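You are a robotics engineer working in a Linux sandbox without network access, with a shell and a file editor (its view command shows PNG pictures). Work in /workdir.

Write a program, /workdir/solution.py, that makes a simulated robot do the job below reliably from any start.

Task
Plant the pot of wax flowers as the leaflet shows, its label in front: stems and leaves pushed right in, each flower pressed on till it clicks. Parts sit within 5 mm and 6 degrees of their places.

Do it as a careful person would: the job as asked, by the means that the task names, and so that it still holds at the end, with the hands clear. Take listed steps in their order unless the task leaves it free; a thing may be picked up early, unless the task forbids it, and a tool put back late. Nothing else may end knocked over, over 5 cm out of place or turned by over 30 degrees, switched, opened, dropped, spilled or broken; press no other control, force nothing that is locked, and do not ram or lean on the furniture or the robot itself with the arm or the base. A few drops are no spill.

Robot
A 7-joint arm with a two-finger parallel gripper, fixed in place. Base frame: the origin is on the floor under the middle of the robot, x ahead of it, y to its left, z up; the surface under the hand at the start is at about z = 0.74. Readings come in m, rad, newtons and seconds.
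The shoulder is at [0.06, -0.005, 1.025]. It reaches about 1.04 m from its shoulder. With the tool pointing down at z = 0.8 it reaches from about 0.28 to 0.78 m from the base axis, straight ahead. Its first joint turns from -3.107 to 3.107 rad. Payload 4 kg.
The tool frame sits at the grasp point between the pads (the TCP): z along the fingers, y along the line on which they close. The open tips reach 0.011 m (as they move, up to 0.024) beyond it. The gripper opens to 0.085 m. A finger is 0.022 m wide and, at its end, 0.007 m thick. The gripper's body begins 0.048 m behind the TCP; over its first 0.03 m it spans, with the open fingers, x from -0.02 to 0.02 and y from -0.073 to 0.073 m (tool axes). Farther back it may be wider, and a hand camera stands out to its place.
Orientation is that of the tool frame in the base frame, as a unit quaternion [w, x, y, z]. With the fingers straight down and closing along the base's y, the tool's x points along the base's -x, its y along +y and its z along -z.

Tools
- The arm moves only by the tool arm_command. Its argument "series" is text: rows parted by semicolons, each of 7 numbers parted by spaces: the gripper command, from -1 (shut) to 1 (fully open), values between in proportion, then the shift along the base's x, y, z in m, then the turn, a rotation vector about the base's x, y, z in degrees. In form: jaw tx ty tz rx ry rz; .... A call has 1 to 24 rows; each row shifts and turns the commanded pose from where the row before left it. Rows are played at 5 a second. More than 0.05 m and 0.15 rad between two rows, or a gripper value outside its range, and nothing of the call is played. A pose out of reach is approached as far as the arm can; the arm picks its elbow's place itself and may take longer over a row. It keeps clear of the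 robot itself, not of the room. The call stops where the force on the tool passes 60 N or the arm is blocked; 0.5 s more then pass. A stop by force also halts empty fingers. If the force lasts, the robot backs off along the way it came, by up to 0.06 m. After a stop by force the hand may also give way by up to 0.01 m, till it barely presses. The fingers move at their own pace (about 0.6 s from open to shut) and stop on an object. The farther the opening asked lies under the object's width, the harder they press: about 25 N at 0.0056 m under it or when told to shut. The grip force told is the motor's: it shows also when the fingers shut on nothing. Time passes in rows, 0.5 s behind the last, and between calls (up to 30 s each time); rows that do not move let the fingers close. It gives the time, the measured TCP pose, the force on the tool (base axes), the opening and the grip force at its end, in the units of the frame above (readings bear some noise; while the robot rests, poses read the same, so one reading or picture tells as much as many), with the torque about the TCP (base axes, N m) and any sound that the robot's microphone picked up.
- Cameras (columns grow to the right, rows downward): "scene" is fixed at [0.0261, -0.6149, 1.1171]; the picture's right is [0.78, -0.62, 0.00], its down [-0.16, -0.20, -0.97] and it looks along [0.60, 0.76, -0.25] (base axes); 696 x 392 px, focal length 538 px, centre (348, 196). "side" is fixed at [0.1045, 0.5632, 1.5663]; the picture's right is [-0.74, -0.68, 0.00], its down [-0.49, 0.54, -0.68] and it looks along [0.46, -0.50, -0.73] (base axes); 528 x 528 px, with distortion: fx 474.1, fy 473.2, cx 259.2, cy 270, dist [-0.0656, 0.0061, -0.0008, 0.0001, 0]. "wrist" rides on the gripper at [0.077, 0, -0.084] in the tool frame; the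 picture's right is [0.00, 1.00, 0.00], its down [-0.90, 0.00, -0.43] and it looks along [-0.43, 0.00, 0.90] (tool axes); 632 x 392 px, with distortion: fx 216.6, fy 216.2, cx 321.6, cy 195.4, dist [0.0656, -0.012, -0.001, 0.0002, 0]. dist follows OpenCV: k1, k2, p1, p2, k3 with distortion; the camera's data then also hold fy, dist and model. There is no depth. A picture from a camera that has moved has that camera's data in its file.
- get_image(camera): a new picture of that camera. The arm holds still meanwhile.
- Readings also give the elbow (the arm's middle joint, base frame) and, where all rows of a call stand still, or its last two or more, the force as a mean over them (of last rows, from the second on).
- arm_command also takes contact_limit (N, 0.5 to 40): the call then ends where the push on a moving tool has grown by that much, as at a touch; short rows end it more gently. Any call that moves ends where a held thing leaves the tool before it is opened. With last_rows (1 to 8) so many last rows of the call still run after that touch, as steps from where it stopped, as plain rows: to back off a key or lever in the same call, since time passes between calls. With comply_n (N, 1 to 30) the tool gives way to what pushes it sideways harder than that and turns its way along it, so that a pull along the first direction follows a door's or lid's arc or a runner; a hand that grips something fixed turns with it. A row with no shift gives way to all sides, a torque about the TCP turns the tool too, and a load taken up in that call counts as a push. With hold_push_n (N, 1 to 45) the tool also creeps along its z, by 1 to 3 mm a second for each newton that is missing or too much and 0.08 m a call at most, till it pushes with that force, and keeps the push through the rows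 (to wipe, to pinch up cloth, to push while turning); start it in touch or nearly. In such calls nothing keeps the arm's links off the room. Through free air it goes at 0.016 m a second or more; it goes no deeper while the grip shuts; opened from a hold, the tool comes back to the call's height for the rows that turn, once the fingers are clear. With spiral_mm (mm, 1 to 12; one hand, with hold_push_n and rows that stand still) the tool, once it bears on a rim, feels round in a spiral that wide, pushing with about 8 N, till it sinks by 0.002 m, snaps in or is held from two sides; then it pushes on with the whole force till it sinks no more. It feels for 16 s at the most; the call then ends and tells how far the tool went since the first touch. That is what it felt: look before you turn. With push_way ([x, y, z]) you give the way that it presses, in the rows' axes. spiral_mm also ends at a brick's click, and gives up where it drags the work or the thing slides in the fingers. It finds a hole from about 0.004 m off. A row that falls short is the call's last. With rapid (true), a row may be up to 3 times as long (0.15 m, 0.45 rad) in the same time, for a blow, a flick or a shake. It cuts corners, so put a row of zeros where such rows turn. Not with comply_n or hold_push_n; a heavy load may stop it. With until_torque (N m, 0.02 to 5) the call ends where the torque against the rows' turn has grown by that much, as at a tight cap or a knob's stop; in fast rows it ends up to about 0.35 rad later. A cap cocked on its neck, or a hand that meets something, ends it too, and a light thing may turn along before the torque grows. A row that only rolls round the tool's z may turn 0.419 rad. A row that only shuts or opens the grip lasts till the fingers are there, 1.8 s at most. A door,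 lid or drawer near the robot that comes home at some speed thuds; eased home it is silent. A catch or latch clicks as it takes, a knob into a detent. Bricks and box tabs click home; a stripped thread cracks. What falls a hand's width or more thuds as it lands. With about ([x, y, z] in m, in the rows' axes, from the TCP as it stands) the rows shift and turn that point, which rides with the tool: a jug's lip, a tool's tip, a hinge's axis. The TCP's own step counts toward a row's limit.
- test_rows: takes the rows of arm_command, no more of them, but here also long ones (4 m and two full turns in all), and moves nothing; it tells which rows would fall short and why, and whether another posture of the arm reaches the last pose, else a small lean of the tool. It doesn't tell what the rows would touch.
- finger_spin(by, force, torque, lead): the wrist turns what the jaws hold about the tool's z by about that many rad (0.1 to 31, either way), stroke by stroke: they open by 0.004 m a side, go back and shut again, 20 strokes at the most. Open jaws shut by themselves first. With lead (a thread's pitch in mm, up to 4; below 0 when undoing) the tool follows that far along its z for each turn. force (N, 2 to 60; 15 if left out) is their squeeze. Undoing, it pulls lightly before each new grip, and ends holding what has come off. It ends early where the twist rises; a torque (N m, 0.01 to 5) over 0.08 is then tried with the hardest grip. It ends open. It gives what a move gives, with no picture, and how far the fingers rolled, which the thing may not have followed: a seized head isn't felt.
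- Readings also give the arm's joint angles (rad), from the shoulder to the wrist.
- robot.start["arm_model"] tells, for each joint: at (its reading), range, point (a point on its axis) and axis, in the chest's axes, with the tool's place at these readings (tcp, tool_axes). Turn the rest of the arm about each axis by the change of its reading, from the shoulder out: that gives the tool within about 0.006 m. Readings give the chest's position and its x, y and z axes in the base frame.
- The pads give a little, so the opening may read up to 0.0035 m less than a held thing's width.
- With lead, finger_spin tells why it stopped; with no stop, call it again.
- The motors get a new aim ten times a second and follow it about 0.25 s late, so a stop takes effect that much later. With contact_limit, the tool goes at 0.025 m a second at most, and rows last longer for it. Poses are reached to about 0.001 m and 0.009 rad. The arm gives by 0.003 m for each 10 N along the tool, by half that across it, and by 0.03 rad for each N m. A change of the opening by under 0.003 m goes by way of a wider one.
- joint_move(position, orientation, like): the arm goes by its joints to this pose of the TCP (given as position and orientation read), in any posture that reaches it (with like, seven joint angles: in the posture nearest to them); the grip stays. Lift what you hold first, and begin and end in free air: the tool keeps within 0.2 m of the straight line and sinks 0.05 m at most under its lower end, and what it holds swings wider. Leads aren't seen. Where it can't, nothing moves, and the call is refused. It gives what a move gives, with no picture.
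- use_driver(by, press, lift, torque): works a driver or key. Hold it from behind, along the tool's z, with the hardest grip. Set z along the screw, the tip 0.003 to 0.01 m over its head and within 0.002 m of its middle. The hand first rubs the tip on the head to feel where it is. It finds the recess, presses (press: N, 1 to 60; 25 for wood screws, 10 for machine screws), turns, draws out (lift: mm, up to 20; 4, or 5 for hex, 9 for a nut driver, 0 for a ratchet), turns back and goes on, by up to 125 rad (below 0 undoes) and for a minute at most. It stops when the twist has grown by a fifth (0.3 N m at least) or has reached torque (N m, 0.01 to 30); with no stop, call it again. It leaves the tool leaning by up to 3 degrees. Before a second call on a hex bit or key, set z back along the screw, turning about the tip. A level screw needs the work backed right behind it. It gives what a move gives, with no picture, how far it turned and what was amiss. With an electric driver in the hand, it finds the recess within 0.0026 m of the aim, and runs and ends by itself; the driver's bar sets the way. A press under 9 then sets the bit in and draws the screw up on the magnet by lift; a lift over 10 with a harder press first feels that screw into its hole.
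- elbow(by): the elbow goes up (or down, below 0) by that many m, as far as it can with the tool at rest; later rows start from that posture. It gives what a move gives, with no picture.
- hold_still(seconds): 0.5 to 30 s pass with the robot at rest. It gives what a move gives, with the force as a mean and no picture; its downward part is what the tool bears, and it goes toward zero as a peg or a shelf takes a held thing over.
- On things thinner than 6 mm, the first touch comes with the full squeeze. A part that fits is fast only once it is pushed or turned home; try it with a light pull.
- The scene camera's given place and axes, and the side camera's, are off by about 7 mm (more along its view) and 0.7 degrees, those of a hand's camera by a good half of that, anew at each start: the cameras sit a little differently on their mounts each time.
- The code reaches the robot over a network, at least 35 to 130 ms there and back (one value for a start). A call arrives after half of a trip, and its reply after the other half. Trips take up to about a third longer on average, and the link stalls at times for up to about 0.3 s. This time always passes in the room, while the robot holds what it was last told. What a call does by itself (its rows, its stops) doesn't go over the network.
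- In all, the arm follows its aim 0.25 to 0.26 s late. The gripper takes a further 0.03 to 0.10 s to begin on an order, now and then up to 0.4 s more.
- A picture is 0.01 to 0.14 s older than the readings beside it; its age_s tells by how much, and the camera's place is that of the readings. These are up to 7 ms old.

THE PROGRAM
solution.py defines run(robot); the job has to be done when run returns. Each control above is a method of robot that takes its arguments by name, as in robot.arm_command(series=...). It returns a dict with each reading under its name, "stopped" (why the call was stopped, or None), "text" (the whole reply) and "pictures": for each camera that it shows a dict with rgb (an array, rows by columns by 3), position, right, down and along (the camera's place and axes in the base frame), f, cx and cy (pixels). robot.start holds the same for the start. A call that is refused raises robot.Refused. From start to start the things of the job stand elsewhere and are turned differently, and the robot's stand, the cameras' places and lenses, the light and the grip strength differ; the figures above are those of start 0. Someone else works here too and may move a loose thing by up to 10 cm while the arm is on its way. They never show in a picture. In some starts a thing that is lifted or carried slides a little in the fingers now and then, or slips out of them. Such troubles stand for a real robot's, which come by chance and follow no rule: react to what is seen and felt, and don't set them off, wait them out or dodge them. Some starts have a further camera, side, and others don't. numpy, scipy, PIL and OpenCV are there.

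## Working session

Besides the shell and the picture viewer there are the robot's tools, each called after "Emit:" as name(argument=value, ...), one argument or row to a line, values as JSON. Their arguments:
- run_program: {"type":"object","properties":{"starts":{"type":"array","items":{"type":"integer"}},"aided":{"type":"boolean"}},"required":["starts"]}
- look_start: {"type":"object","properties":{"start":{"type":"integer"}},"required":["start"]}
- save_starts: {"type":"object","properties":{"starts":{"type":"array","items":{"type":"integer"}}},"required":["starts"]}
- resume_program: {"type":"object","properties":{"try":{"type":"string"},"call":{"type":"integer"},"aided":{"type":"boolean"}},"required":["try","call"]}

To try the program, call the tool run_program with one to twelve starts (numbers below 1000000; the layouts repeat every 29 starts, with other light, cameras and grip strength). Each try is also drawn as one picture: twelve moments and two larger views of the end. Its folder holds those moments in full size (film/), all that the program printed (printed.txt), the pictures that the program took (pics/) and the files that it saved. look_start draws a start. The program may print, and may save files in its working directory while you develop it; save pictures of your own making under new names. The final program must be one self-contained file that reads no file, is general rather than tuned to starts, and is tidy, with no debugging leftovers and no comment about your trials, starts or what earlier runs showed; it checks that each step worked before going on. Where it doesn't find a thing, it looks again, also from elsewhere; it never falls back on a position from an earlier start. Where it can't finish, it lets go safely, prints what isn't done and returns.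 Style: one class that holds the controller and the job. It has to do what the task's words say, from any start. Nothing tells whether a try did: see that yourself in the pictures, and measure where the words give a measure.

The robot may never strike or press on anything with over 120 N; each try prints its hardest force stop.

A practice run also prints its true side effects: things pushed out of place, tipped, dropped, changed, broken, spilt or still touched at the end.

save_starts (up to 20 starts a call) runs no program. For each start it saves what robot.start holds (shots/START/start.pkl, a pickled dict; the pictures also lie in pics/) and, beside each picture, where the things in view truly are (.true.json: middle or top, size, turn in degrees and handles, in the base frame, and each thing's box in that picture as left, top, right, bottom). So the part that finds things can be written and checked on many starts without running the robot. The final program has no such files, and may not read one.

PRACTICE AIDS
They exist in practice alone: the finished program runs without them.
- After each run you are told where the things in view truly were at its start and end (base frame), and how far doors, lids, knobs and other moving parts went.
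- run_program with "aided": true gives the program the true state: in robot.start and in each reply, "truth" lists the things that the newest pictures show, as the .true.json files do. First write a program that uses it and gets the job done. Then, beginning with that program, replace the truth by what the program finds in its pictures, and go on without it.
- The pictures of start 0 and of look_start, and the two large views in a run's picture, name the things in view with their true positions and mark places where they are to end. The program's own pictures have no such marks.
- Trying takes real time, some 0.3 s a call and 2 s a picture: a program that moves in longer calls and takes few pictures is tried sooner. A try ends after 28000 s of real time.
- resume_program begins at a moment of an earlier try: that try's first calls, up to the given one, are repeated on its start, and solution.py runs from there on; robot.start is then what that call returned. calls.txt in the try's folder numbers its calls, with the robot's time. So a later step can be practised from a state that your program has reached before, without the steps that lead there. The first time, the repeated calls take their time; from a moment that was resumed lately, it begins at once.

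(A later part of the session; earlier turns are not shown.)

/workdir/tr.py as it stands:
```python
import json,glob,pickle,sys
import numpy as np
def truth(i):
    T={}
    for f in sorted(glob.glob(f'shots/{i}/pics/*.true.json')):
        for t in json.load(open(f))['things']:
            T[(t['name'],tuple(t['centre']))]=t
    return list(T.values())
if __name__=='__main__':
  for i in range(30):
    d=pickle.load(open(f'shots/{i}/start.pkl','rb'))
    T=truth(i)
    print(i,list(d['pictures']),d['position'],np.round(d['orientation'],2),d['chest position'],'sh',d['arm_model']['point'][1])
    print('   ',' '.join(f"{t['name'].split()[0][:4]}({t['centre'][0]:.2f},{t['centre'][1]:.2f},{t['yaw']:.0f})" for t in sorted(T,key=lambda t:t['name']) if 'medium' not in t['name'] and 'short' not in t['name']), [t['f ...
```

```bash
cd /workdir; python3 -c "
import json
from tr import truth
for i in (2,7,24):
  for t in truth(i):
    if 'stem' in t['name'] or 'flow' in t['name']: print(i,t)
"
```

```text
2 {'name': 'clay flower pot', 'centre': [0.671, 0.154, 0.777], 'size': [0.12, 0.117, 0.075], 'yaw': 6.0, 'tilt': 0, 'foot_top_z': [0.74, 0.815], 'box': [338, 207, 410, 280]}
2 {'name': 'short stem', 'centre': [0.513, 0.374, 0.789], 'size': [0.013, 0.013, 0.086], 'yaw': -82.0, 'tilt': 0, 'foot_top_z': [0.746, 0.832], 'box': [537, 143, 591, 162]}
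2 {'name': 'short stem', 'centre': [0.52, 0.324, 0.789], 'size': [0.013, 0.013, 0.086], 'yaw': -82.0, 'tilt': 0, 'foot_top_z': [0.746, 0.832], 'box': [498, 149, 541, 169]}
2 {'name': 'medium stem', 'centre': [0.565, 0.407, 0.806], 'size': [0.013, 0.013, 0.121], 'yaw': -82.0, 'tilt': 0, 'foot_top_z': [0.746, 0.867], 'box': [546, 178, 633, 214]}
2 {'name': 'medium stem', 'centre': [0.572, 0.357, 0.806], 'size': [0.013, 0.013, 0.121], 'yaw': -82.0, 'tilt': 0, 'foot_top_z': [0.746, 0.867], 'box': [509, 183, 581, 220]}
2 {'name': 'long stem', 'centre': [0.559, 0.457, 0.824], 'size': [0.013, 0.013, 0.156], 'yaw': -82.0, 'tilt': 1, 'foot_top_z': [0.746, 0.902], 'box': [584, 174, 658, 203]}
2 {'name': 'flower pot leaflet', 'centre': [0.869, 0.11, 0.873], 'size': [0.42, 0.193, 0.265], 'yaw': -90.0, 'tilt': 0, 'foot_top_z': [0.74, 1.005], 'box': [217, 268, 447, 397]}
2 {'name': 'stem holder', 'centre': [0.541, 0.378, 0.756], 'size': [0.2, 0.105, 0.032], 'yaw': -82.0, 'tilt': 0, 'foot_top_z': [0.74, 0.772], 'box': [447, 113, 632, 205]}
7 {'name': 'clay flower pot', 'centre': [0.571, 0.113, 0.777], 'size': [0.12, 0.117, 0.075], 'yaw': -115.0, 'tilt': 0, 'foot_top_z': [0.74, 0.815], 'box': [318, 146, 400, 223]}
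7 {'name': 'short stem', 'centre': [0.536, 0.324, 0.789], 'size': [0.013, 0.013, 0.086], 'yaw': -70.0, 'tilt': 0, 'foot_top_z': [0.746, 0.832], 'box': [494, 154, 533, 173]}
7 {'name': 'short stem', 'centre': [0.552, 0.276, 0.789], 'size': [0.013, 0.013, 0.086], 'yaw': -70.0, 'tilt': 0, 'foot_top_z': [0.746, 0.832], 'box': [458, 165, 489, 185]}
7 {'name': 'medium stem', 'centre': [0.58, 0.366, 0.806], 'size': [0.013, 0.013, 0.121], 'yaw': -70.0, 'tilt': 0, 'foot_top_z': [0.746, 0.867], 'box': [512, 181, 581, 216]}
7 {'name': 'medium stem', 'centre': [0.597, 0.319, 0.806], 'size': [0.013, 0.013, 0.121], 'yaw': -70.0, 'tilt': 0, 'foot_top_z': [0.746, 0.867], 'box': [477, 191, 533, 227]}
7 {'name': 'long stem', 'centre': [0.565, 0.414, 0.824], 'size': [0.013, 0.013, 0.156], 'yaw': -70.0, 'tilt': 1, 'foot_top_z': [0.746, 0.902], 'box': [548, 170, 658, 220]}
7 {'name': 'stem holder', 'centre': [0.562, 0.333, 0.756], 'size': [0.2, 0.105, 0.032], 'yaw': -70.0, 'tilt': 0, 'foot_top_z': [0.74, 0.772], 'box': [417, 112, 578, 218]}
7 {'name': 'flower pot leaflet', 'centre': [0.869, 0.11, 0.873], 'size': [0.42, 0.193, 0.265], 'yaw': -90.0, 'tilt': 0, 'foot_top_z': [0.74, 1.005], 'box': [221, 261, 451, 397]}
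24 {'name': 'clay flower pot', 'centre': [0.353, -0.556, 0.777], 'size': [0.12, 0.117, 0.075], 'yaw': 51.0, 'tilt': 0, 'foot_top_z': [0.74, 0.815], 'box': [208, 288, 265, 347]}
24 {'name': 'short stem', 'centre': [0.514, -0.38, 0.789], 'size': [0.013, 0.013, 0.086], 'yaw': -135.0, 'tilt': 0, 'foot_top_z': [0.746, 0.832]}
24 {'name': 'short stem', 'centre': [0.479, -0.415, 0.789], 'size': [0.013, 0.013, 0.086], 'yaw': -135.0, 'tilt': 0, 'foot_top_z': [0.746, 0.832], 'box': [301, 344, 304, 353]}
24 {'name': 'medium stem', 'centre': [0.571, -0.402, 0.806], 'size': [0.013, 0.013, 0.121], 'yaw': -135.0, 'tilt': 0, 'foot_top_z': [0.746, 0.867]}
24 {'name': 'medium stem', 'centre': [0.536, -0.437, 0.806], 'size': [0.013, 0.013, 0.121], 'yaw': -135.0, 'tilt': 0, 'foot_top_z': [0.746, 0.867]}
24 {'name': 'long stem', 'centre': [0.609, -0.367, 0.824], 'size': [0.013, 0.013, 0.156], 'yaw': -135.0, 'tilt': 1, 'foot_top_z': [0.746, 0.902]}
```

View /workdir/runs/003_start6/pics/000_side.png

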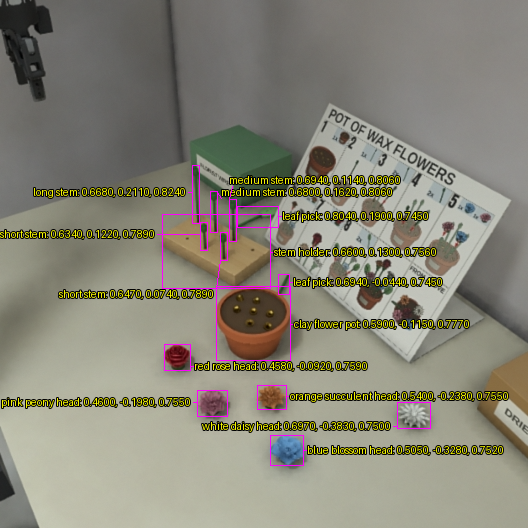

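```bash
cd /workdir; python3 -c "
import cv2,numpy as np
ims=[cv2.imread(f'shots/{i}/pics/000_side.png') for i in (1,2,6,8,9,13,18,24,22,28,15,21)]
cv2.imwrite('pics/a.png',np.vstack([np.hstack(ims[r*4:r*4+4]) for r in range(3)]))
"
```

```text
(no output)
```

View /workdir/pics/a.png

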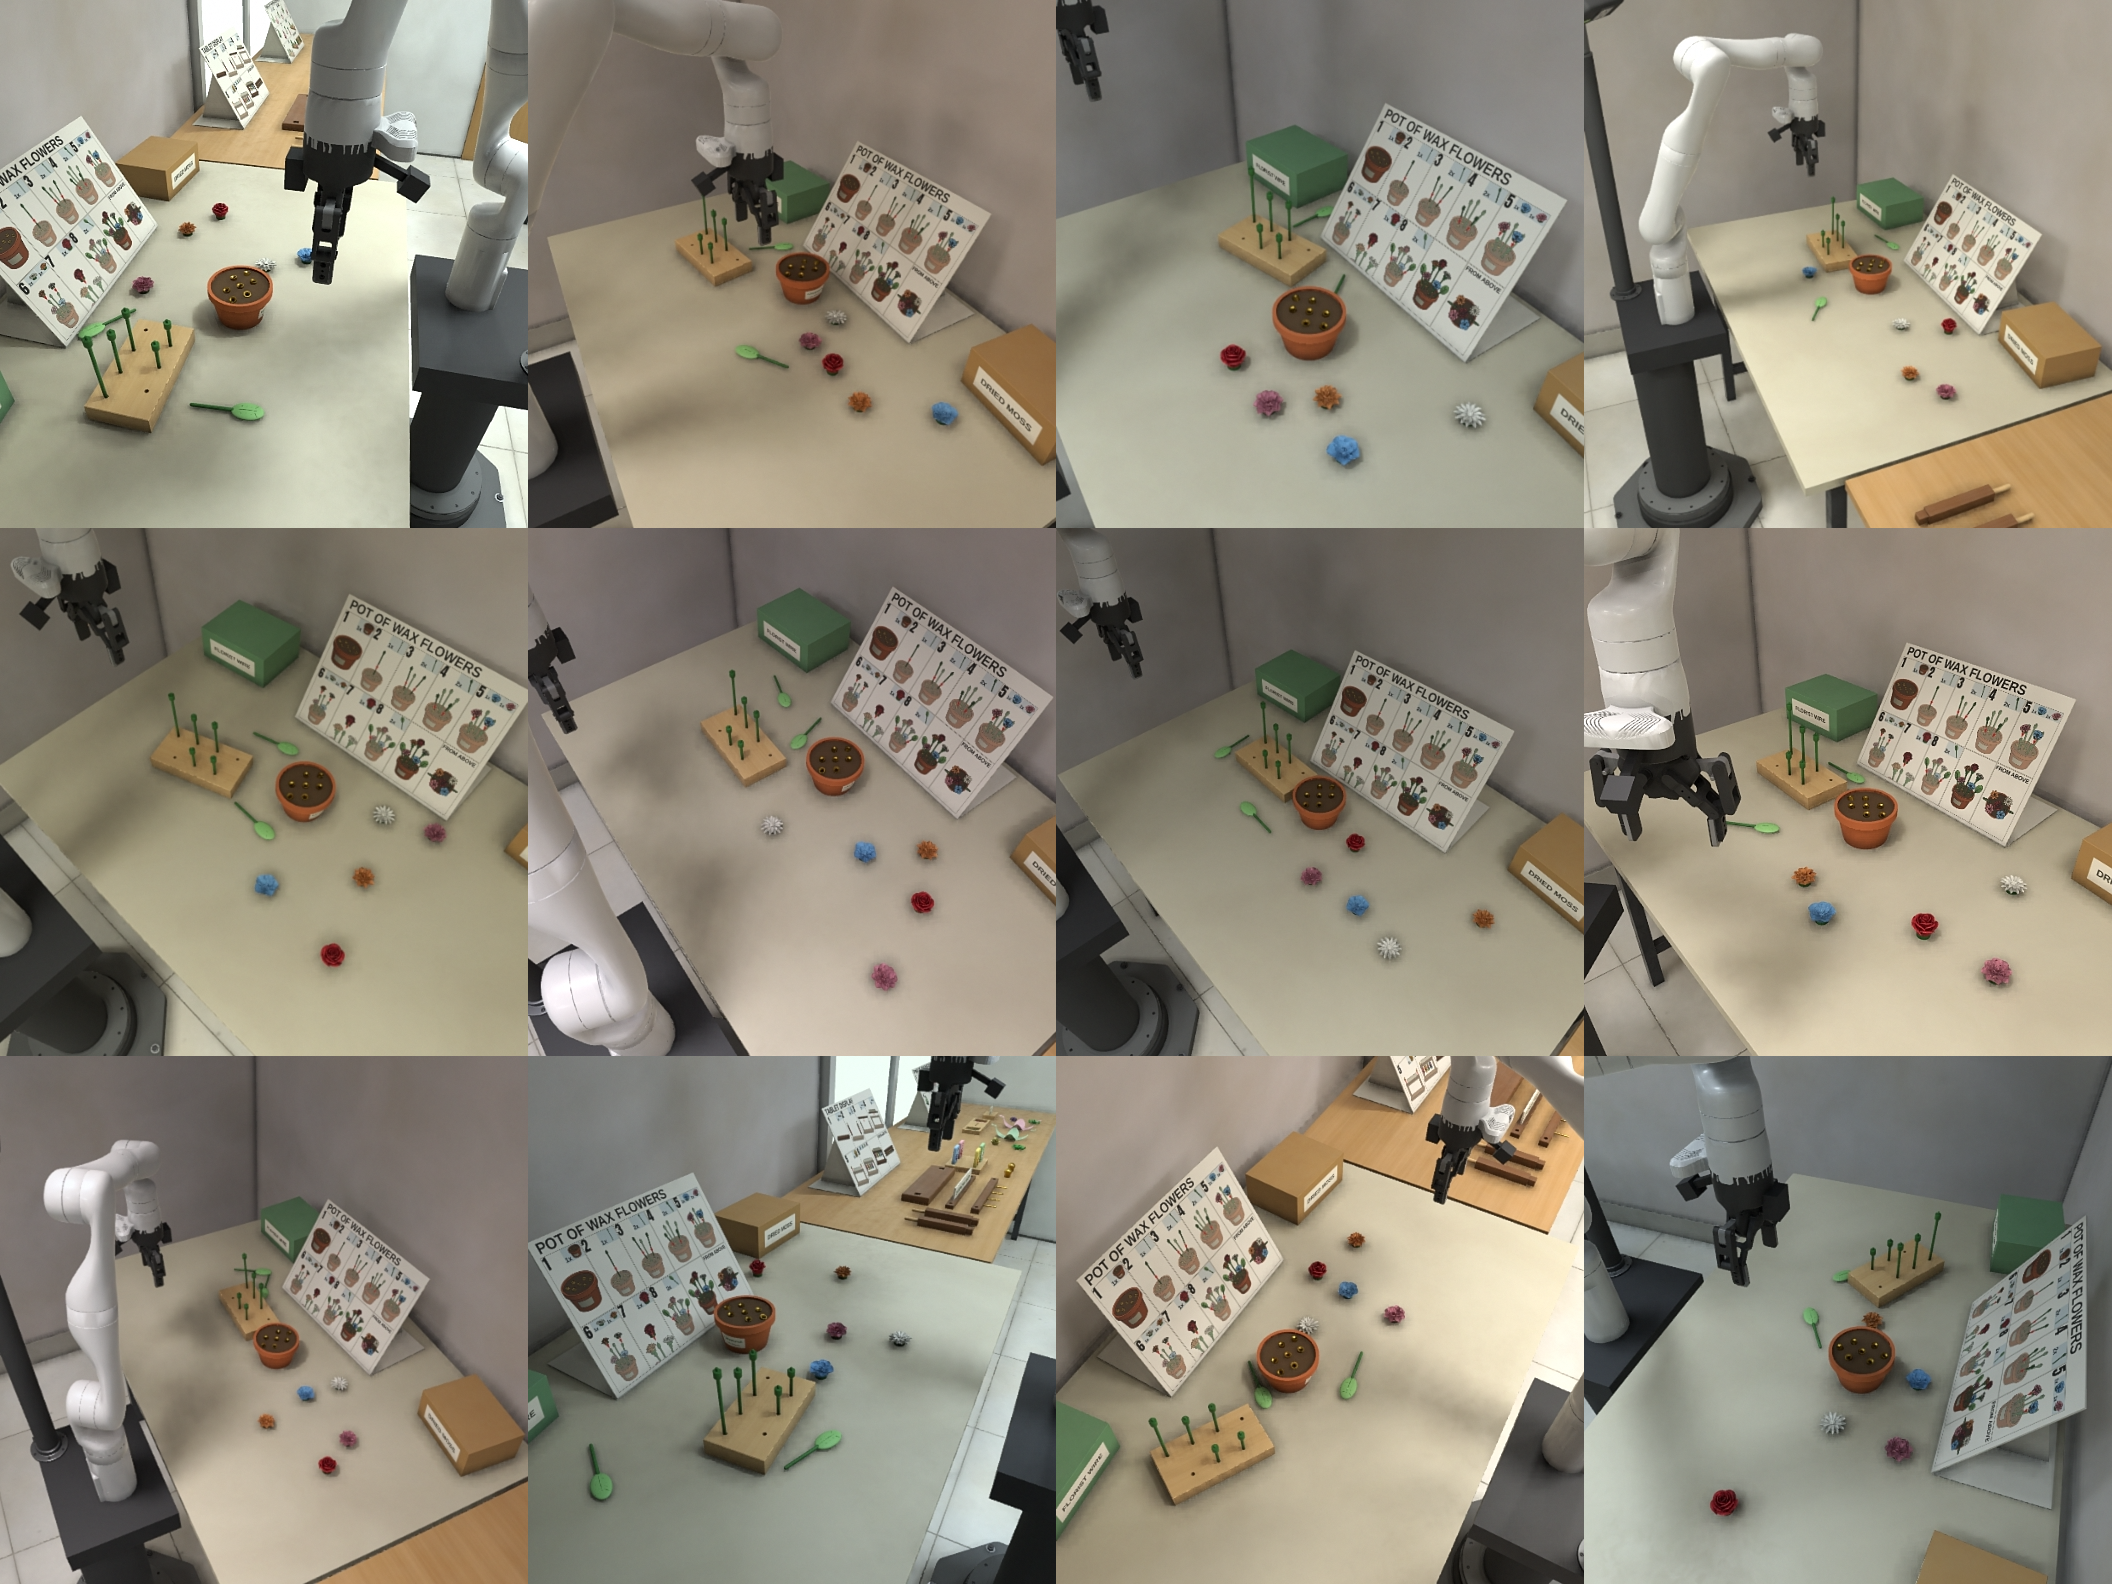

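```bash
cd /workdir; mkdir -p dev; cat > dev/base.py <<'E'
import numpy as np, cv2, pickle
from scipy.spatial.transform import Rotation as Rot
def unit(v):
    v=np.asarray(v,float); return v/np.linalg.norm(v)
def frame(z,x):
    z=unit(z); x=np.asarray(x,float); x=unit(x-z*(x@z)); return np.column_stack([x,np.cross(z,x),z])
def down(yaw=0):
    # camera looks toward heading yaw (deg)
    a=np.radians(yaw); return frame([0,0,-1],[-np.cos(a),-np.sin(a),0])
CAM=np.array([0.077,0,-0.084]); ALONG=unit([-0.431,0,0.902])
class Base:
    def __init__(s,robot):
        s.r=robot; s.last=robot.start; s.jaw=1.0; s.log=[]
    @property
    def p(s): return np.array(s.last['position'],float)
    @property
    def R(s):
        w,x,y,z=s.last['orientation']; return Rot.from_quat([x,y,z,w]).as_matrix()
    def cmd(s,rows,**k):
        t=';'.join(' '.join(f'{v:.5f}' for v in r) for r in rows)
        s.last=s.r.arm_command(series=t,**k)
        if s.last['stopped']: print('STOP',s.last['stopped'])
        return s.last
    def rows(s,p,R=None,step=0.04,astep=0.12):
        d=np.asarray(p)-s.p
        rv=np.zeros(3) if R is None else Rot.from_matrix(R@s.R.T).as_rotvec()
        n=int(max(1,np.ceil(np.linalg.norm(d)/step),np.ceil(np.linalg.norm(rv)/astep)))
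        return [[s.jaw,*(d/n),*np.degrees(rv/n)]]*n
    def go(s,p,R=None,step=0.04,astep=0.12,**k):
        rows=s.rows(p,R,step,astep)
        for i in range(0,len(rows),24):
            s.cmd(rows[i:i+24],**k)
            if s.last['stopped']: break
        return s.last
    def grip(s,j,n=3):
        s.jaw=j; return s.cmd([[j,0,0,0,0,0,0]]*n)
    def pic(s,name,cam='wrist'):
        o=s.r.get_image(camera=cam)
        p=dict(o['pictures'][cam]); p['tcp']=s.p; p['R']=s.R; p['truth']=o.get('truth'); p['width']=s.last['width']
        pickle.dump(p,open(name+'.pkl','wb'))
        cv2.imwrite(name+'.png',p['rgb'][:,:,::-1])
        return p
    def view(s,target,dist,yaw,pitch):
        # camera looks at target, heading yaw, pitch below horizontal (deg)
        a=np.radians(yaw); R=down(yaw)
        ax=np.array([-np.sin(a),np.cos(a),0])
        R=Rot.from_rotvec(ax*np.radians(pitch-64.46)).as_matrix()@R
        c=np.asarray(target)-R@ALONG*dist
        return c-R@CAM,R
    def say(s,tag=''):
        l=s.last
        print(tag,'t',l['time_s'],'p',l['position'],'F',l['ft_force'],'T',l['wrist_torque'],'w',l['width'],'g',l['gripper_force'],l['stopped'],[x for x in l['text'].split('\n') if 'sound' in x.lower() or 'hear' in x.lower()])
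E
cat > dev/e1.py <<'E'
def run(robot):
    s=Base(robot)
    print(robot.start.get('truth'))
    s.go([0.5,0.0,1.10],down(0)); print(s.last['text']); print(s.last.keys()); print(list(s.last['pictures']))
    pot=np.array([0.576,0.153,0.81])
    for i,(d,yaw,pitch) in enumerate([(0.2,0,64.5),(0.16,0,90),(0.16,60,70),(0.16,-60,70)]):
        p,R=s.view(pot,d,yaw,pitch); s.go(p,R); s.say(p); s.pic(f'pot{i}')
    s.go([0.5,0.1,1.05],down(0))
    for i,y in enumerate([0.27,0.19,0.11,0.03]):
        p,R=s.view([0.86,y,0.92],0.17,0,40); s.go(p,R); s.say(p); s.pic(f'leafa{i}')
    for i,y in enumerate([0.03,0.11]):
        p,R=s.view([0.80,y,0.81],0.17,0,50); s.go(p,R); s.say(p); s.pic(f'leafb{i}')
    s.go([0.5,0.0,1.0],down(0))
    for n,c in dict(blue=(0.462,-0.034),orange=(0.608,-0.008),pink=(0.689,-0.192),white=(0.584,-0.197),leaf=(0.654,-0.102),red=(0.452,0.059)).items():
        s.go([c[0],c[1],0.9],down(0)); s.go([c[0],c[1],0.80],down(0)); s.say(n); s.pic(n); s.go([c[0],c[1],0.9],down(0))
    s.go([0.5,0.3,1.0],down(0))
    s.go([0.56,0.33,0.88],down(0)); s.pic('stems')
    s.go([0.56,0.33,1.0],down(0)); s.pic('stems2')
E
cat dev/base.py dev/e1.py > solution.py
```

```text
(no output)
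```

Emit:
run_program(
  starts=[0],
  aided=true,
)

```text
start 0: the program ran to its end; ended at 59 s after 52 calls; force stops 0; side effects: none; picture: runs/004_start0/film.png
truly, at the start (base frame, m): clay flower pot middle [0.576, 0.153, 0.777], turned -96.0 degrees; short stem middle [0.621, 0.352, 0.789], turned -95.0 degrees; short stem middle [0.617, 0.303, 0.789], turned -95.0 degrees; medium stem middle [0.679, 0.372, 0.806], turned -95.0 degrees; medium stem middle [0.675, 0.322, 0.806], turned -95.0 degrees; long stem middle [0.686, 0.422, 0.824], turned -95.0 degrees; leaf pick middle [0.654, -0.102, 0.745], turned 61.0 degrees; leaf pick middle [0.505, 0.278, 0.745], turned -61.0 degrees; pink peony head middle [0.689, -0.192, 0.755], turned -148.0 degrees; blue blossom head middle [0.462, -0.034, 0.752], turned -27.0 degrees; orange succulent head middle [0.608, -0.008, 0.755], turned -24.0 degrees; white daisy head middle [0.584, -0.197, 0.75], turned 113.0 degrees; red rose head middle [0.452, 0.059, 0.759], turned -106.0 degrees; dried moss pack middle [0.86, -0.33, 0.785], turned -95.0 degrees
truly, at the end (base frame, m): clay flower pot middle [0.576, 0.153, 0.777], turned -96.0 degrees; short stem middle [0.621, 0.352, 0.789], turned -95.0 degrees; short stem middle [0.617, 0.303, 0.789], turned -95.0 degrees; medium stem middle [0.679, 0.372, 0.806], turned -95.0 degrees; medium stem middle [0.675, 0.322, 0.806], turned -95.0 degrees; long stem middle [0.686, 0.422, 0.824], turned -95.0 degrees; leaf pick middle [0.654, -0.102, 0.745], turned 61.0 degrees; leaf pick middle [0.505, 0.278, 0.745], turned -61.0 degrees; pink peony head middle [0.689, -0.192, 0.755], turned -148.0 degrees; blue blossom head middle [0.462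, -0.034, 0.752], turned -27.0 degrees; orange succulent head middle [0.608, -0.008, 0.755], turned -24.0 degrees; white daisy head middle [0.584, -0.197, 0.75], turned 113.0 degrees; red rose head middle [0.452, 0.059, 0.759], turned -106.0 degrees; stem holder middle [0.649, 0.35, 0.756], turned -95.0 degrees; flower pot leaflet middle [0.869, 0.11, 0.873], turned -90.0 degrees; florist wire pack middle [0.86, 0.55, 0.785], turned -85.0 degrees
h: 0.0852
gripper_force: 0.0
joint angles: [0.431, 0.325, 0.628, 1.349, -0.187, 1.527, -2.962]
elbow: [0.1881, 0.0505, 1.4232]
joints allow a turn about the tool's z of: [0.175, -6.283]
chest position: [-0.0, -0.0001, 1.0247]
chest axes: [[1.0, 0.0001, 0.0], [-0.0001, 1.0, 0.0], [0.0, 0.0, 1.0]]
dict_keys(['stopped', 'text', 'time_s', 'position', 'orientation', 'ft_force', 'wrist_torque', 'width', 'gripper_force', 'joint angles', 'elbow', "joints allow a turn about the tool's z of", 'chest position', 'chest axes', 'truth', 'pictures'])
[]
[0.56683996 0.153      0.90646372] t 4.0 p [0.5673, 0.1525, 0.9083] F [0.1, 0.1, -0.1] T [0.01, 0.04, -0.02] w 0.0852 g 0.1 None []
[0.6092608  0.153      0.86101024] t 6.0 p [0.6105, 0.1516, 0.8592] F [-0.3, -0.9, -0.4] T [-0.02, -0.02, -0.03] w 0.0852 g 0.1 None []
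[0.5829042  0.16495843 0.86930981] t 8.8 p [0.5832, 0.1653, 0.8708] F [0.0, 0.2, 0.3] T [0.01, 0.01, 0.01] w 0.0852 g 0.0 None []
[0.5829042  0.14104157 0.86930981] t 12.7 p [0.5823, 0.1455, 0.869] F [-0.7, -0.7, -0.3] T [-0.03, -0.02, 0.03] w 0.0852 g 0.0 None []
[0.83464311 0.27       0.98469591] t 17.4 p [0.7464, 0.2257, 1.0029] F [0.2, 0.2, 0.3] T [-0.02, 0.04, 0.01] w 0.0852 g 0.1 None []
[0.83464311 0.19       0.98469591] t 18.3 p [0.7627, 0.2205, 0.9981] F [0.1, -0.4, 0.8] T [0.0, -0.01, 0.06] w 0.0852 g 0.1 None []
[0.83464311 0.11       0.98469591] t 19.8 p [0.8346, 0.1085, 0.9821] F [-0.4, 1.2, 0.5] T [-0.05, 0.02, -0.04] w 0.0852 g 0.0 None []
[0.83464311 0.03       0.98469591] t 20.9 p [0.8355, 0.0315, 0.9831] F [-0.9, 0.2, 0.2] T [-0.05, 0.0, -0.04] w 0.0852 g 0.0 None []
[0.78626266 0.03       0.87811621] t 22.3 p [0.7836, 0.0311, 0.8798] F [0.0, 1.2, 0.8] T [-0.04, -0.02, -0.02] w 0.0852 g 0.0 None []
[0.78626266 0.11       0.87811621] t 23.4 p [0.7851, 0.1058, 0.8816] F [-0.4, 0.0, -0.4] T [-0.01, -0.01, 0.01] w 0.0852 g 0.0 None []
blue t 28.6 p [0.4629, -0.0317, 0.8012] F [0.3, -0.5, -0.5] T [-0.02, -0.03, 0.04] w 0.0852 g 0.1 None []
orange t 32.7 p [0.6074, -0.0096, 0.804] F [-0.6, -0.5, 0.5] T [0.01, -0.03, 0.0] w 0.0852 g 0.0 None []
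pink t 37.4 p [0.6863, -0.1899, 0.799] F [0.7, -0.1, -0.1] T [0.0, 0.0, 0.03] w 0.0852 g 0.1 None []
white t 41.3 p [0.5822, -0.1981, 0.7958] F [-0.3, 0.4, -0.2] T [-0.02, 0.02, 0.01] w 0.0852 g 0.1 None []
leaf t 46.7 p [0.6527, -0.1046, 0.7972] F [0.0, 0.6, 0.6] T [0.01, 0.0, 0.01] w 0.0852 g 0.0 None []
red t 52.8 p [0.4559, 0.0592, 0.8017] F [0.3, 0.3, 0.7] T [-0.01, -0.03, -0.01] w 0.0852 g 0.0 None []
```

```bash
cd /workdir; ls runs/004_start0 runs/004_start0/*/ | head -90; head -c 1500 runs/004_start0/calls.txt; cat > mont.py <<'E'
import sys,cv2,numpy as np
# mont.py out cols scale files...
out,cols,sc=sys.argv[1],int(sys.argv[2]),float(sys.argv[3])
ims=[]
for f in sys.argv[4:]:
    crop=None
    if '@' in f: f,c=f.split('@'); crop=list(map(int,c.split(',')))
    im=cv2.imread(f)
    if crop: im=im[crop[1]:crop[3],crop[0]:crop[2]]
    im=cv2.resize(im,None,fx=sc,fy=sc,interpolation=cv2.INTER_CUBIC if sc>1 else cv2.INTER_AREA)
    cv2.putText(im,'/'.join(f.split('/')[-2:])[-34:-4],(3,13),0,0.45,(0,255,255),1)
    ims.append(im)
h=max(i.shape[0] for i in ims); w=max(i.shape[1] for i in ims)
ims=[cv2.copyMakeBorder(i,0,h-i.shape[0],0,w-i.shape[1],0) for i in ims]
while len(ims)%cols: ims.append(ims[0]*0)
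cv2.imwrite(out,np.vstack([np.hstack(ims[r:r+cols]) for r in range(0,len(ims),cols)]))
E
```

```text
runs/004_start0:
blue.pkl
blue.png
calls.txt
film
film.png
leaf.pkl
leaf.png
leafa0.pkl
leafa0.png
leafa1.pkl
leafa1.png
leafa2.pkl
leafa2.png
leafa3.pkl
leafa3.png
leafb0.pkl
leafb0.png
leafb1.pkl
leafb1.png
orange.pkl
orange.png
pics
pink.pkl
pink.png
pot0.pkl
pot0.png
pot1.pkl
pot1.png
pot2.pkl
pot2.png
pot3.pkl
pot3.png
printed.txt
red.pkl
red.png
solution.py
stems.pkl
stems.png
stems2.pkl
stems2.png
white.pkl
white.png

runs/004_start0/film/:
00_0s.png
01_6s.png
02_13s.png
03_18s.png
04_23s.png
05_29s.png
06_34s.png
07_40s.png
08_47s.png
09_53s.png
10_58s.png
11_59s.png

runs/004_start0/pics/:
000_scene.json
000_scene.png
000_side.json
000_side.png
000_wrist.json
000_wrist.png
003_wrist.json
003_wrist.png
006_wrist.json
006_wrist.png
008_wrist.json
008_wrist.png
011_wrist.json
011_wrist.png
014_wrist.json
014_wrist.png
017_wrist.json
017_wrist.png
019_wrist.json
019_wrist.png
021_wrist.json
021_wrist.png
023_wrist.json
023_wrist.png
026_wrist.json
026_wrist.png
031_wrist.json
031_wrist.png
035_wrist.json
035_wrist.png
040_wrist.json
1 1.9 s arm_command
2 4.0 s arm_command
3 4.0 s get_image
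4 6.0 s arm_command
5 6.1 s get_image
6 8.8 s arm_command
7 8.8 s get_image
8 12.7 s arm_command
9 12.8 s get_image
10 14.6 s arm_command
11 17.4 s arm_command
12 17.5 s get_image
13 18.3 s arm_command
14 18.4 s get_image
15 19.8 s arm_command
16 19.9 s get_image
17 20.9 s arm_command
18 21.1 s get_image
19 22.3 s arm_command
20 22.4 s get_image
21 23.4 s arm_command
22 23.5 s get_image
23 26.1 s arm_command
24 27.3 s arm_command
25 28.6 s arm_command
26 28.7 s get_image
27 30.0 s arm_command
28 31.5 s arm_command
29 32.7 s arm_command
30 32.8 s get_image
31 34.2 s arm_command
32 36.2 s arm_command
33 37.4 s arm_command
34 37.5 s get_image
35 38.7 s arm_command
36 40.1 s arm_command
37 41.3 s arm_command
38 41.4 s get_image
39 42.8 s arm_command
40 44.8 s arm_command
41 46.7 s arm_command
42 46.8 s get_image
43 48.8 s arm_command
44 50.8 s arm_command
45 52.8 s arm_command
46 52.9 s get_image
47 54.2 s arm_command
48 56.4 s arm_command
49 57.8 s arm_command
50 57.9 s get_image
51 59.3 s arm_command
52 59.4 s get_image
```

```bash
cd /workdir; r=runs/004_start0; python3 mont.py pics/a.png 2 1.6 $r/leafa1.png $r/leafa2.png $r/leafa3.png $r/leafb0.png; python3 mont.py pics/b.png 2 1.6 $r/pot?.png
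```

```text
(no output)
```

View /workdir/pics/a.png

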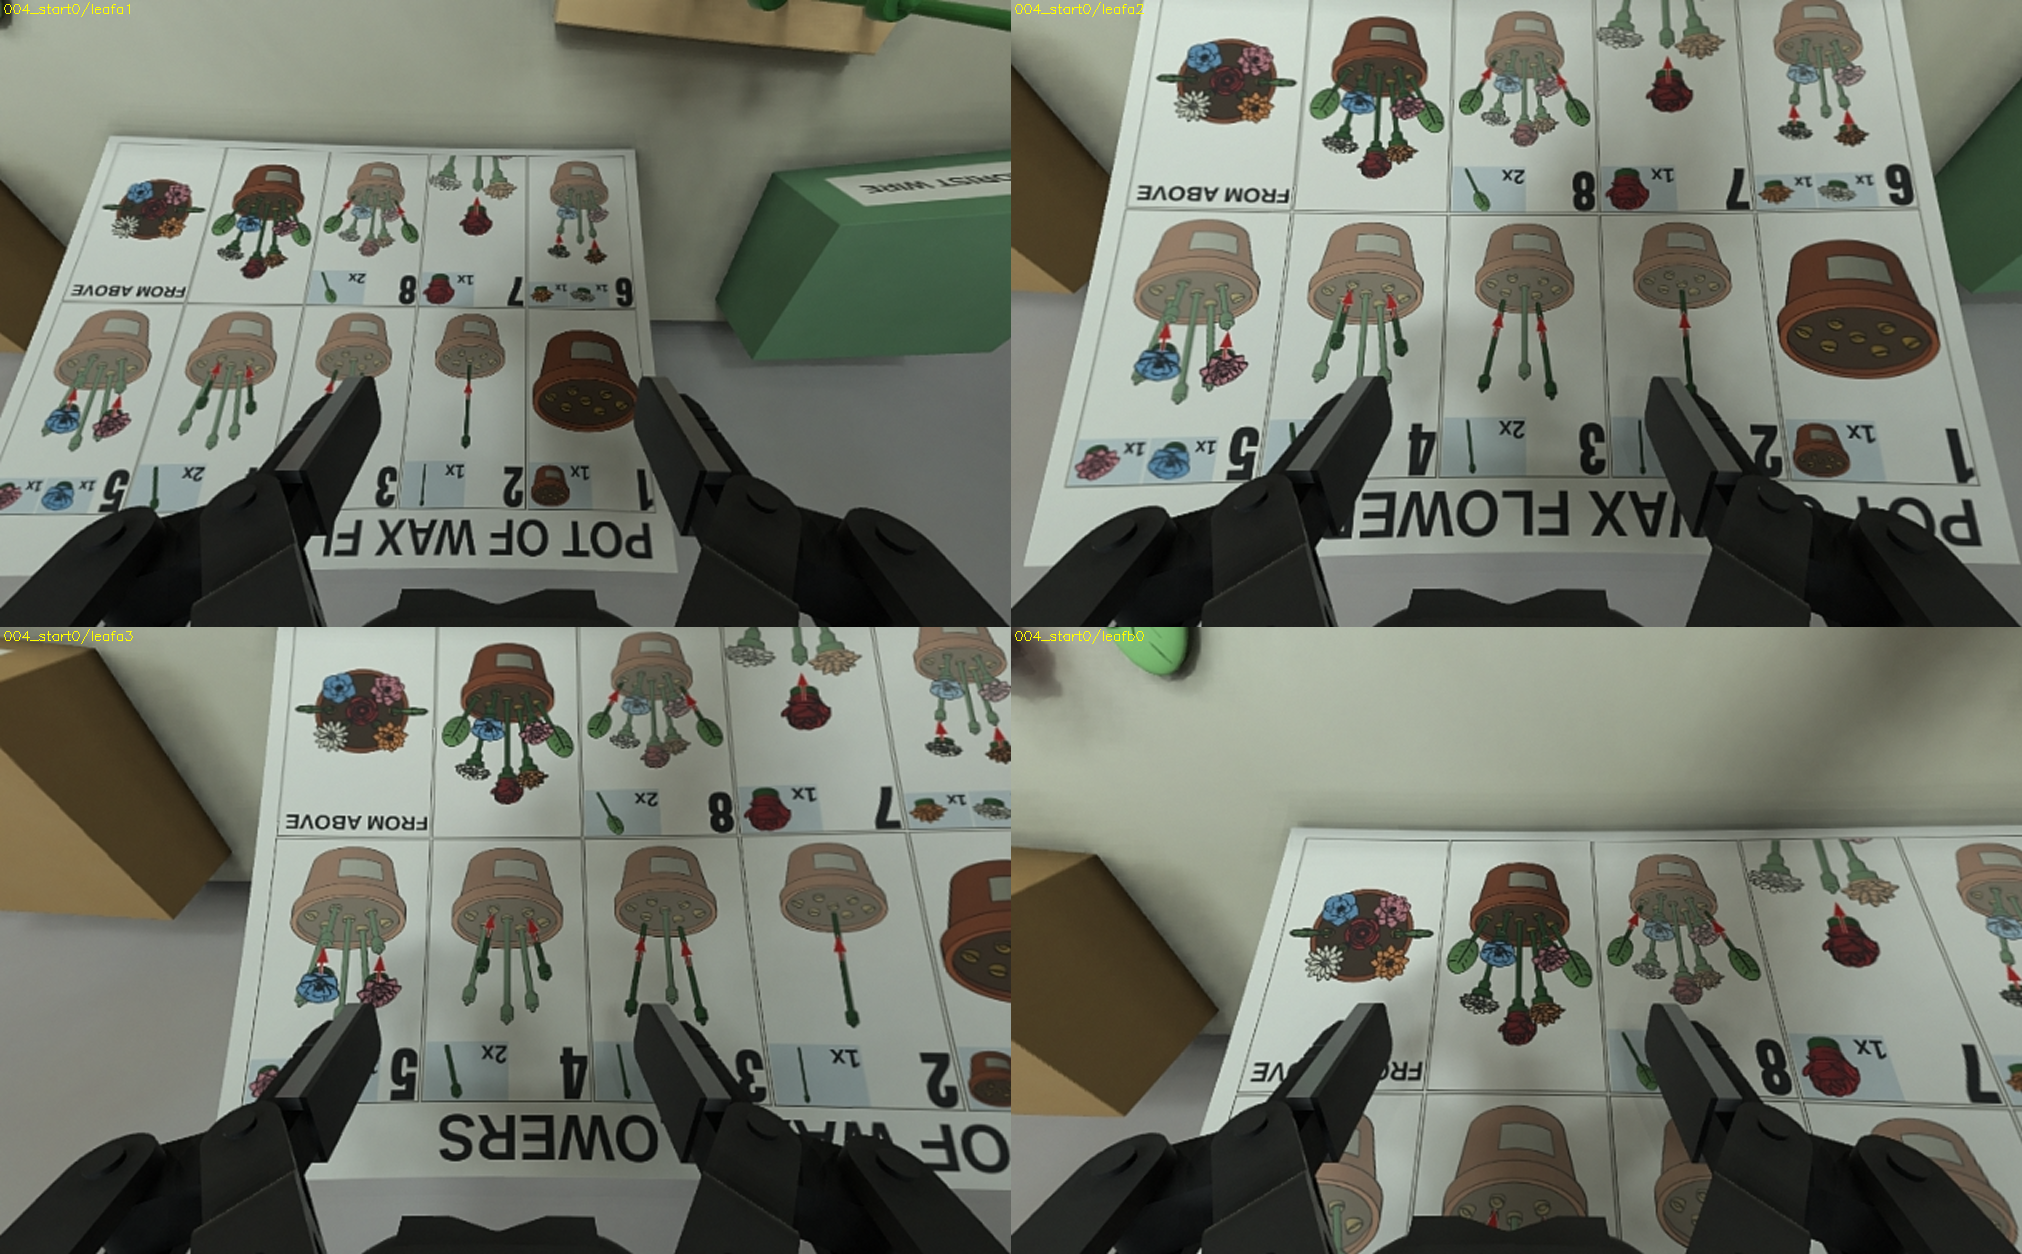

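View /workdir/pics/b.png

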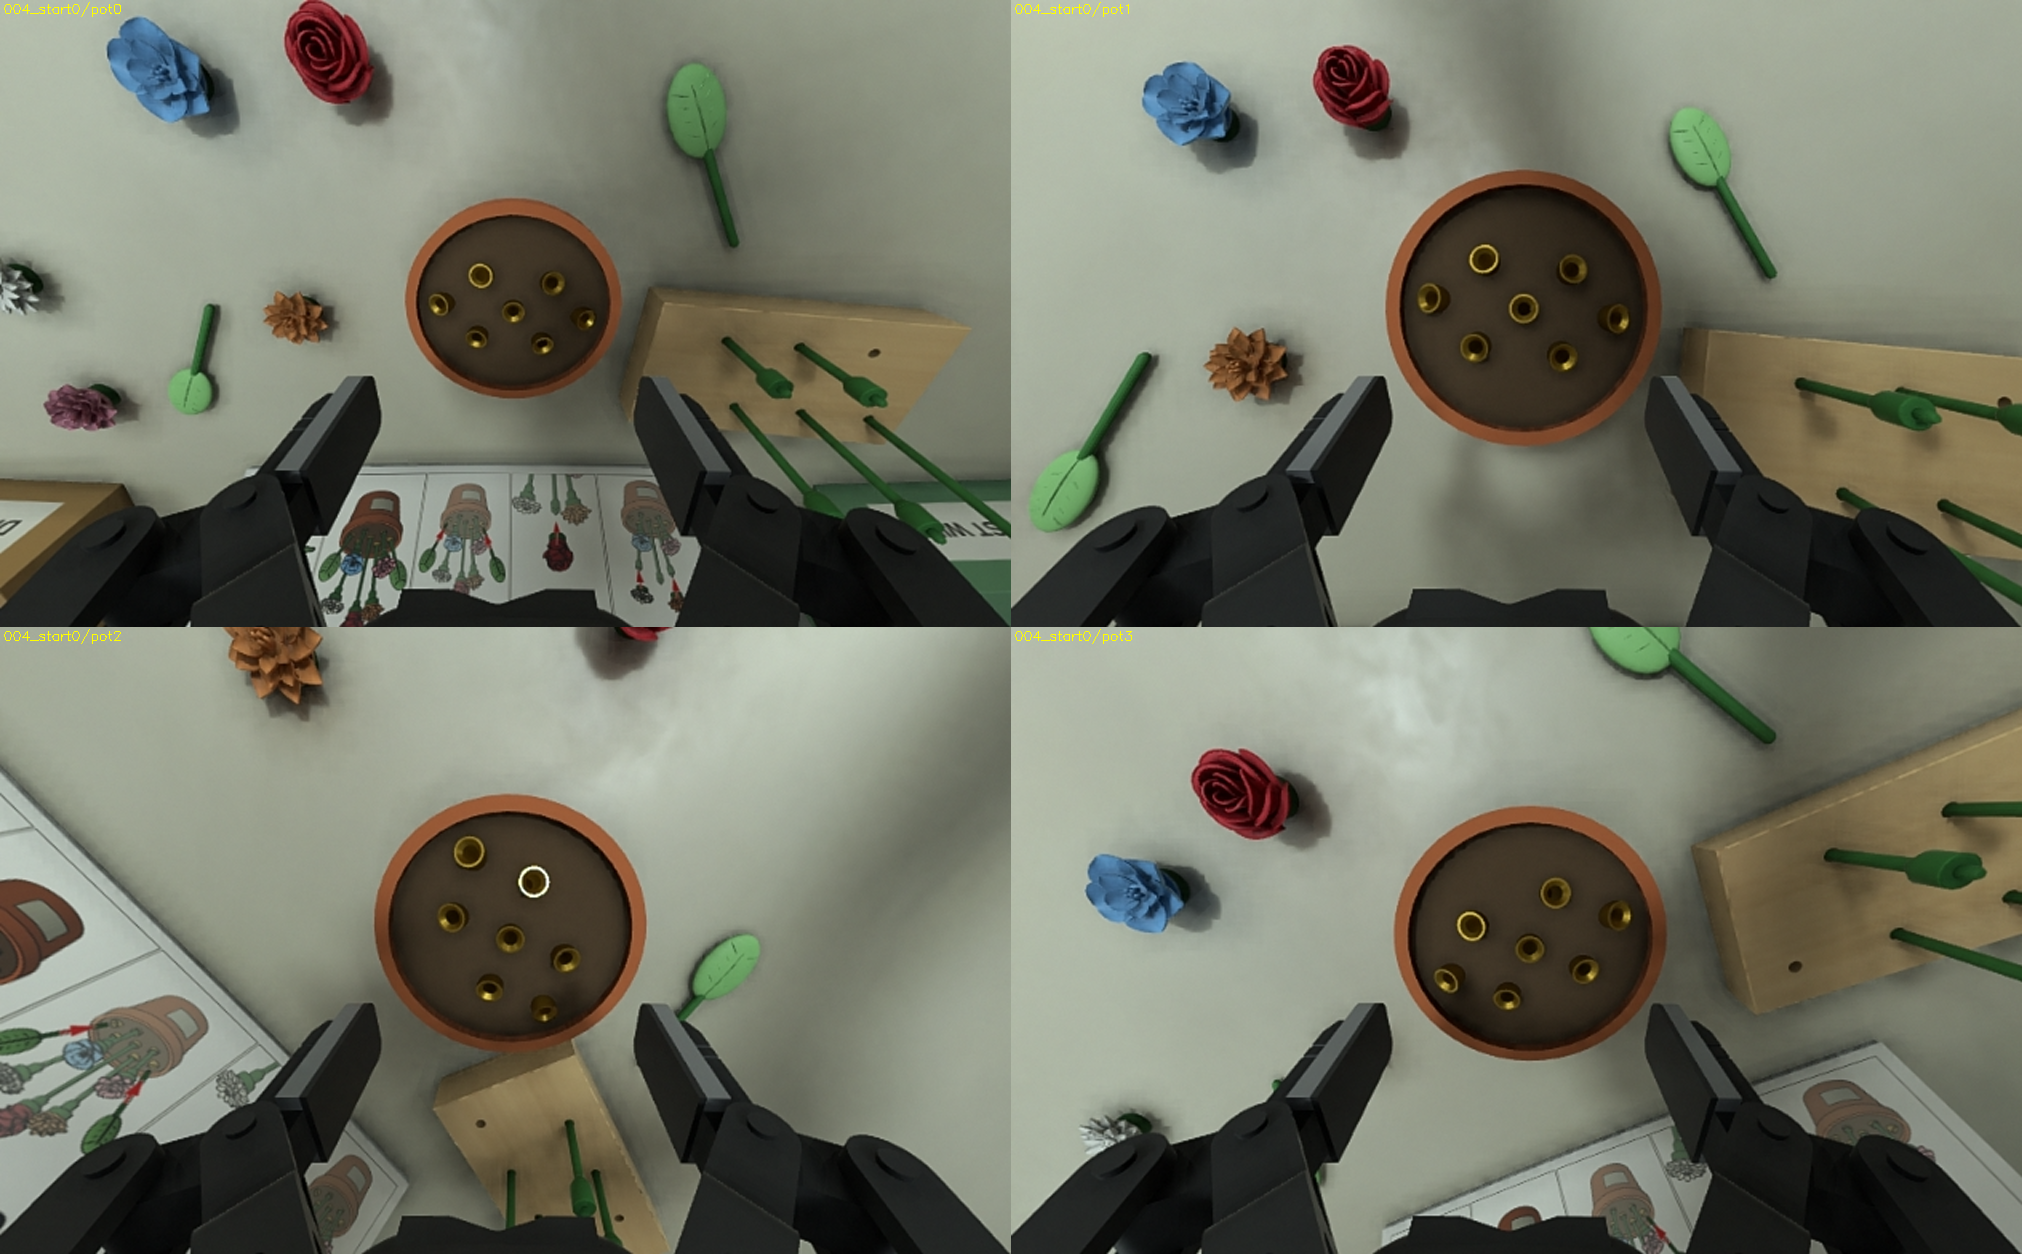

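```bash
cd /workdir; r=runs/004_start0; python3 mont.py pics/a.png 3 3 $r/{blue,orange,pink,white,red,leaf}.png@210,110,430,290; python3 mont.py pics/b.png 2 1.6 $r/stems.png $r/stems2.png; python3 - <<'E'
import cv2,numpy as np
a=cv2.imread('runs/004_start0/leafb0.png')[120:300,160:480][::-1,::-1]
cv2.imwrite('pics/c.png',cv2.resize(a,None,fx=5,fy=5,interpolation=cv2.INTER_CUBIC))
E
```

```text
(no output)
```

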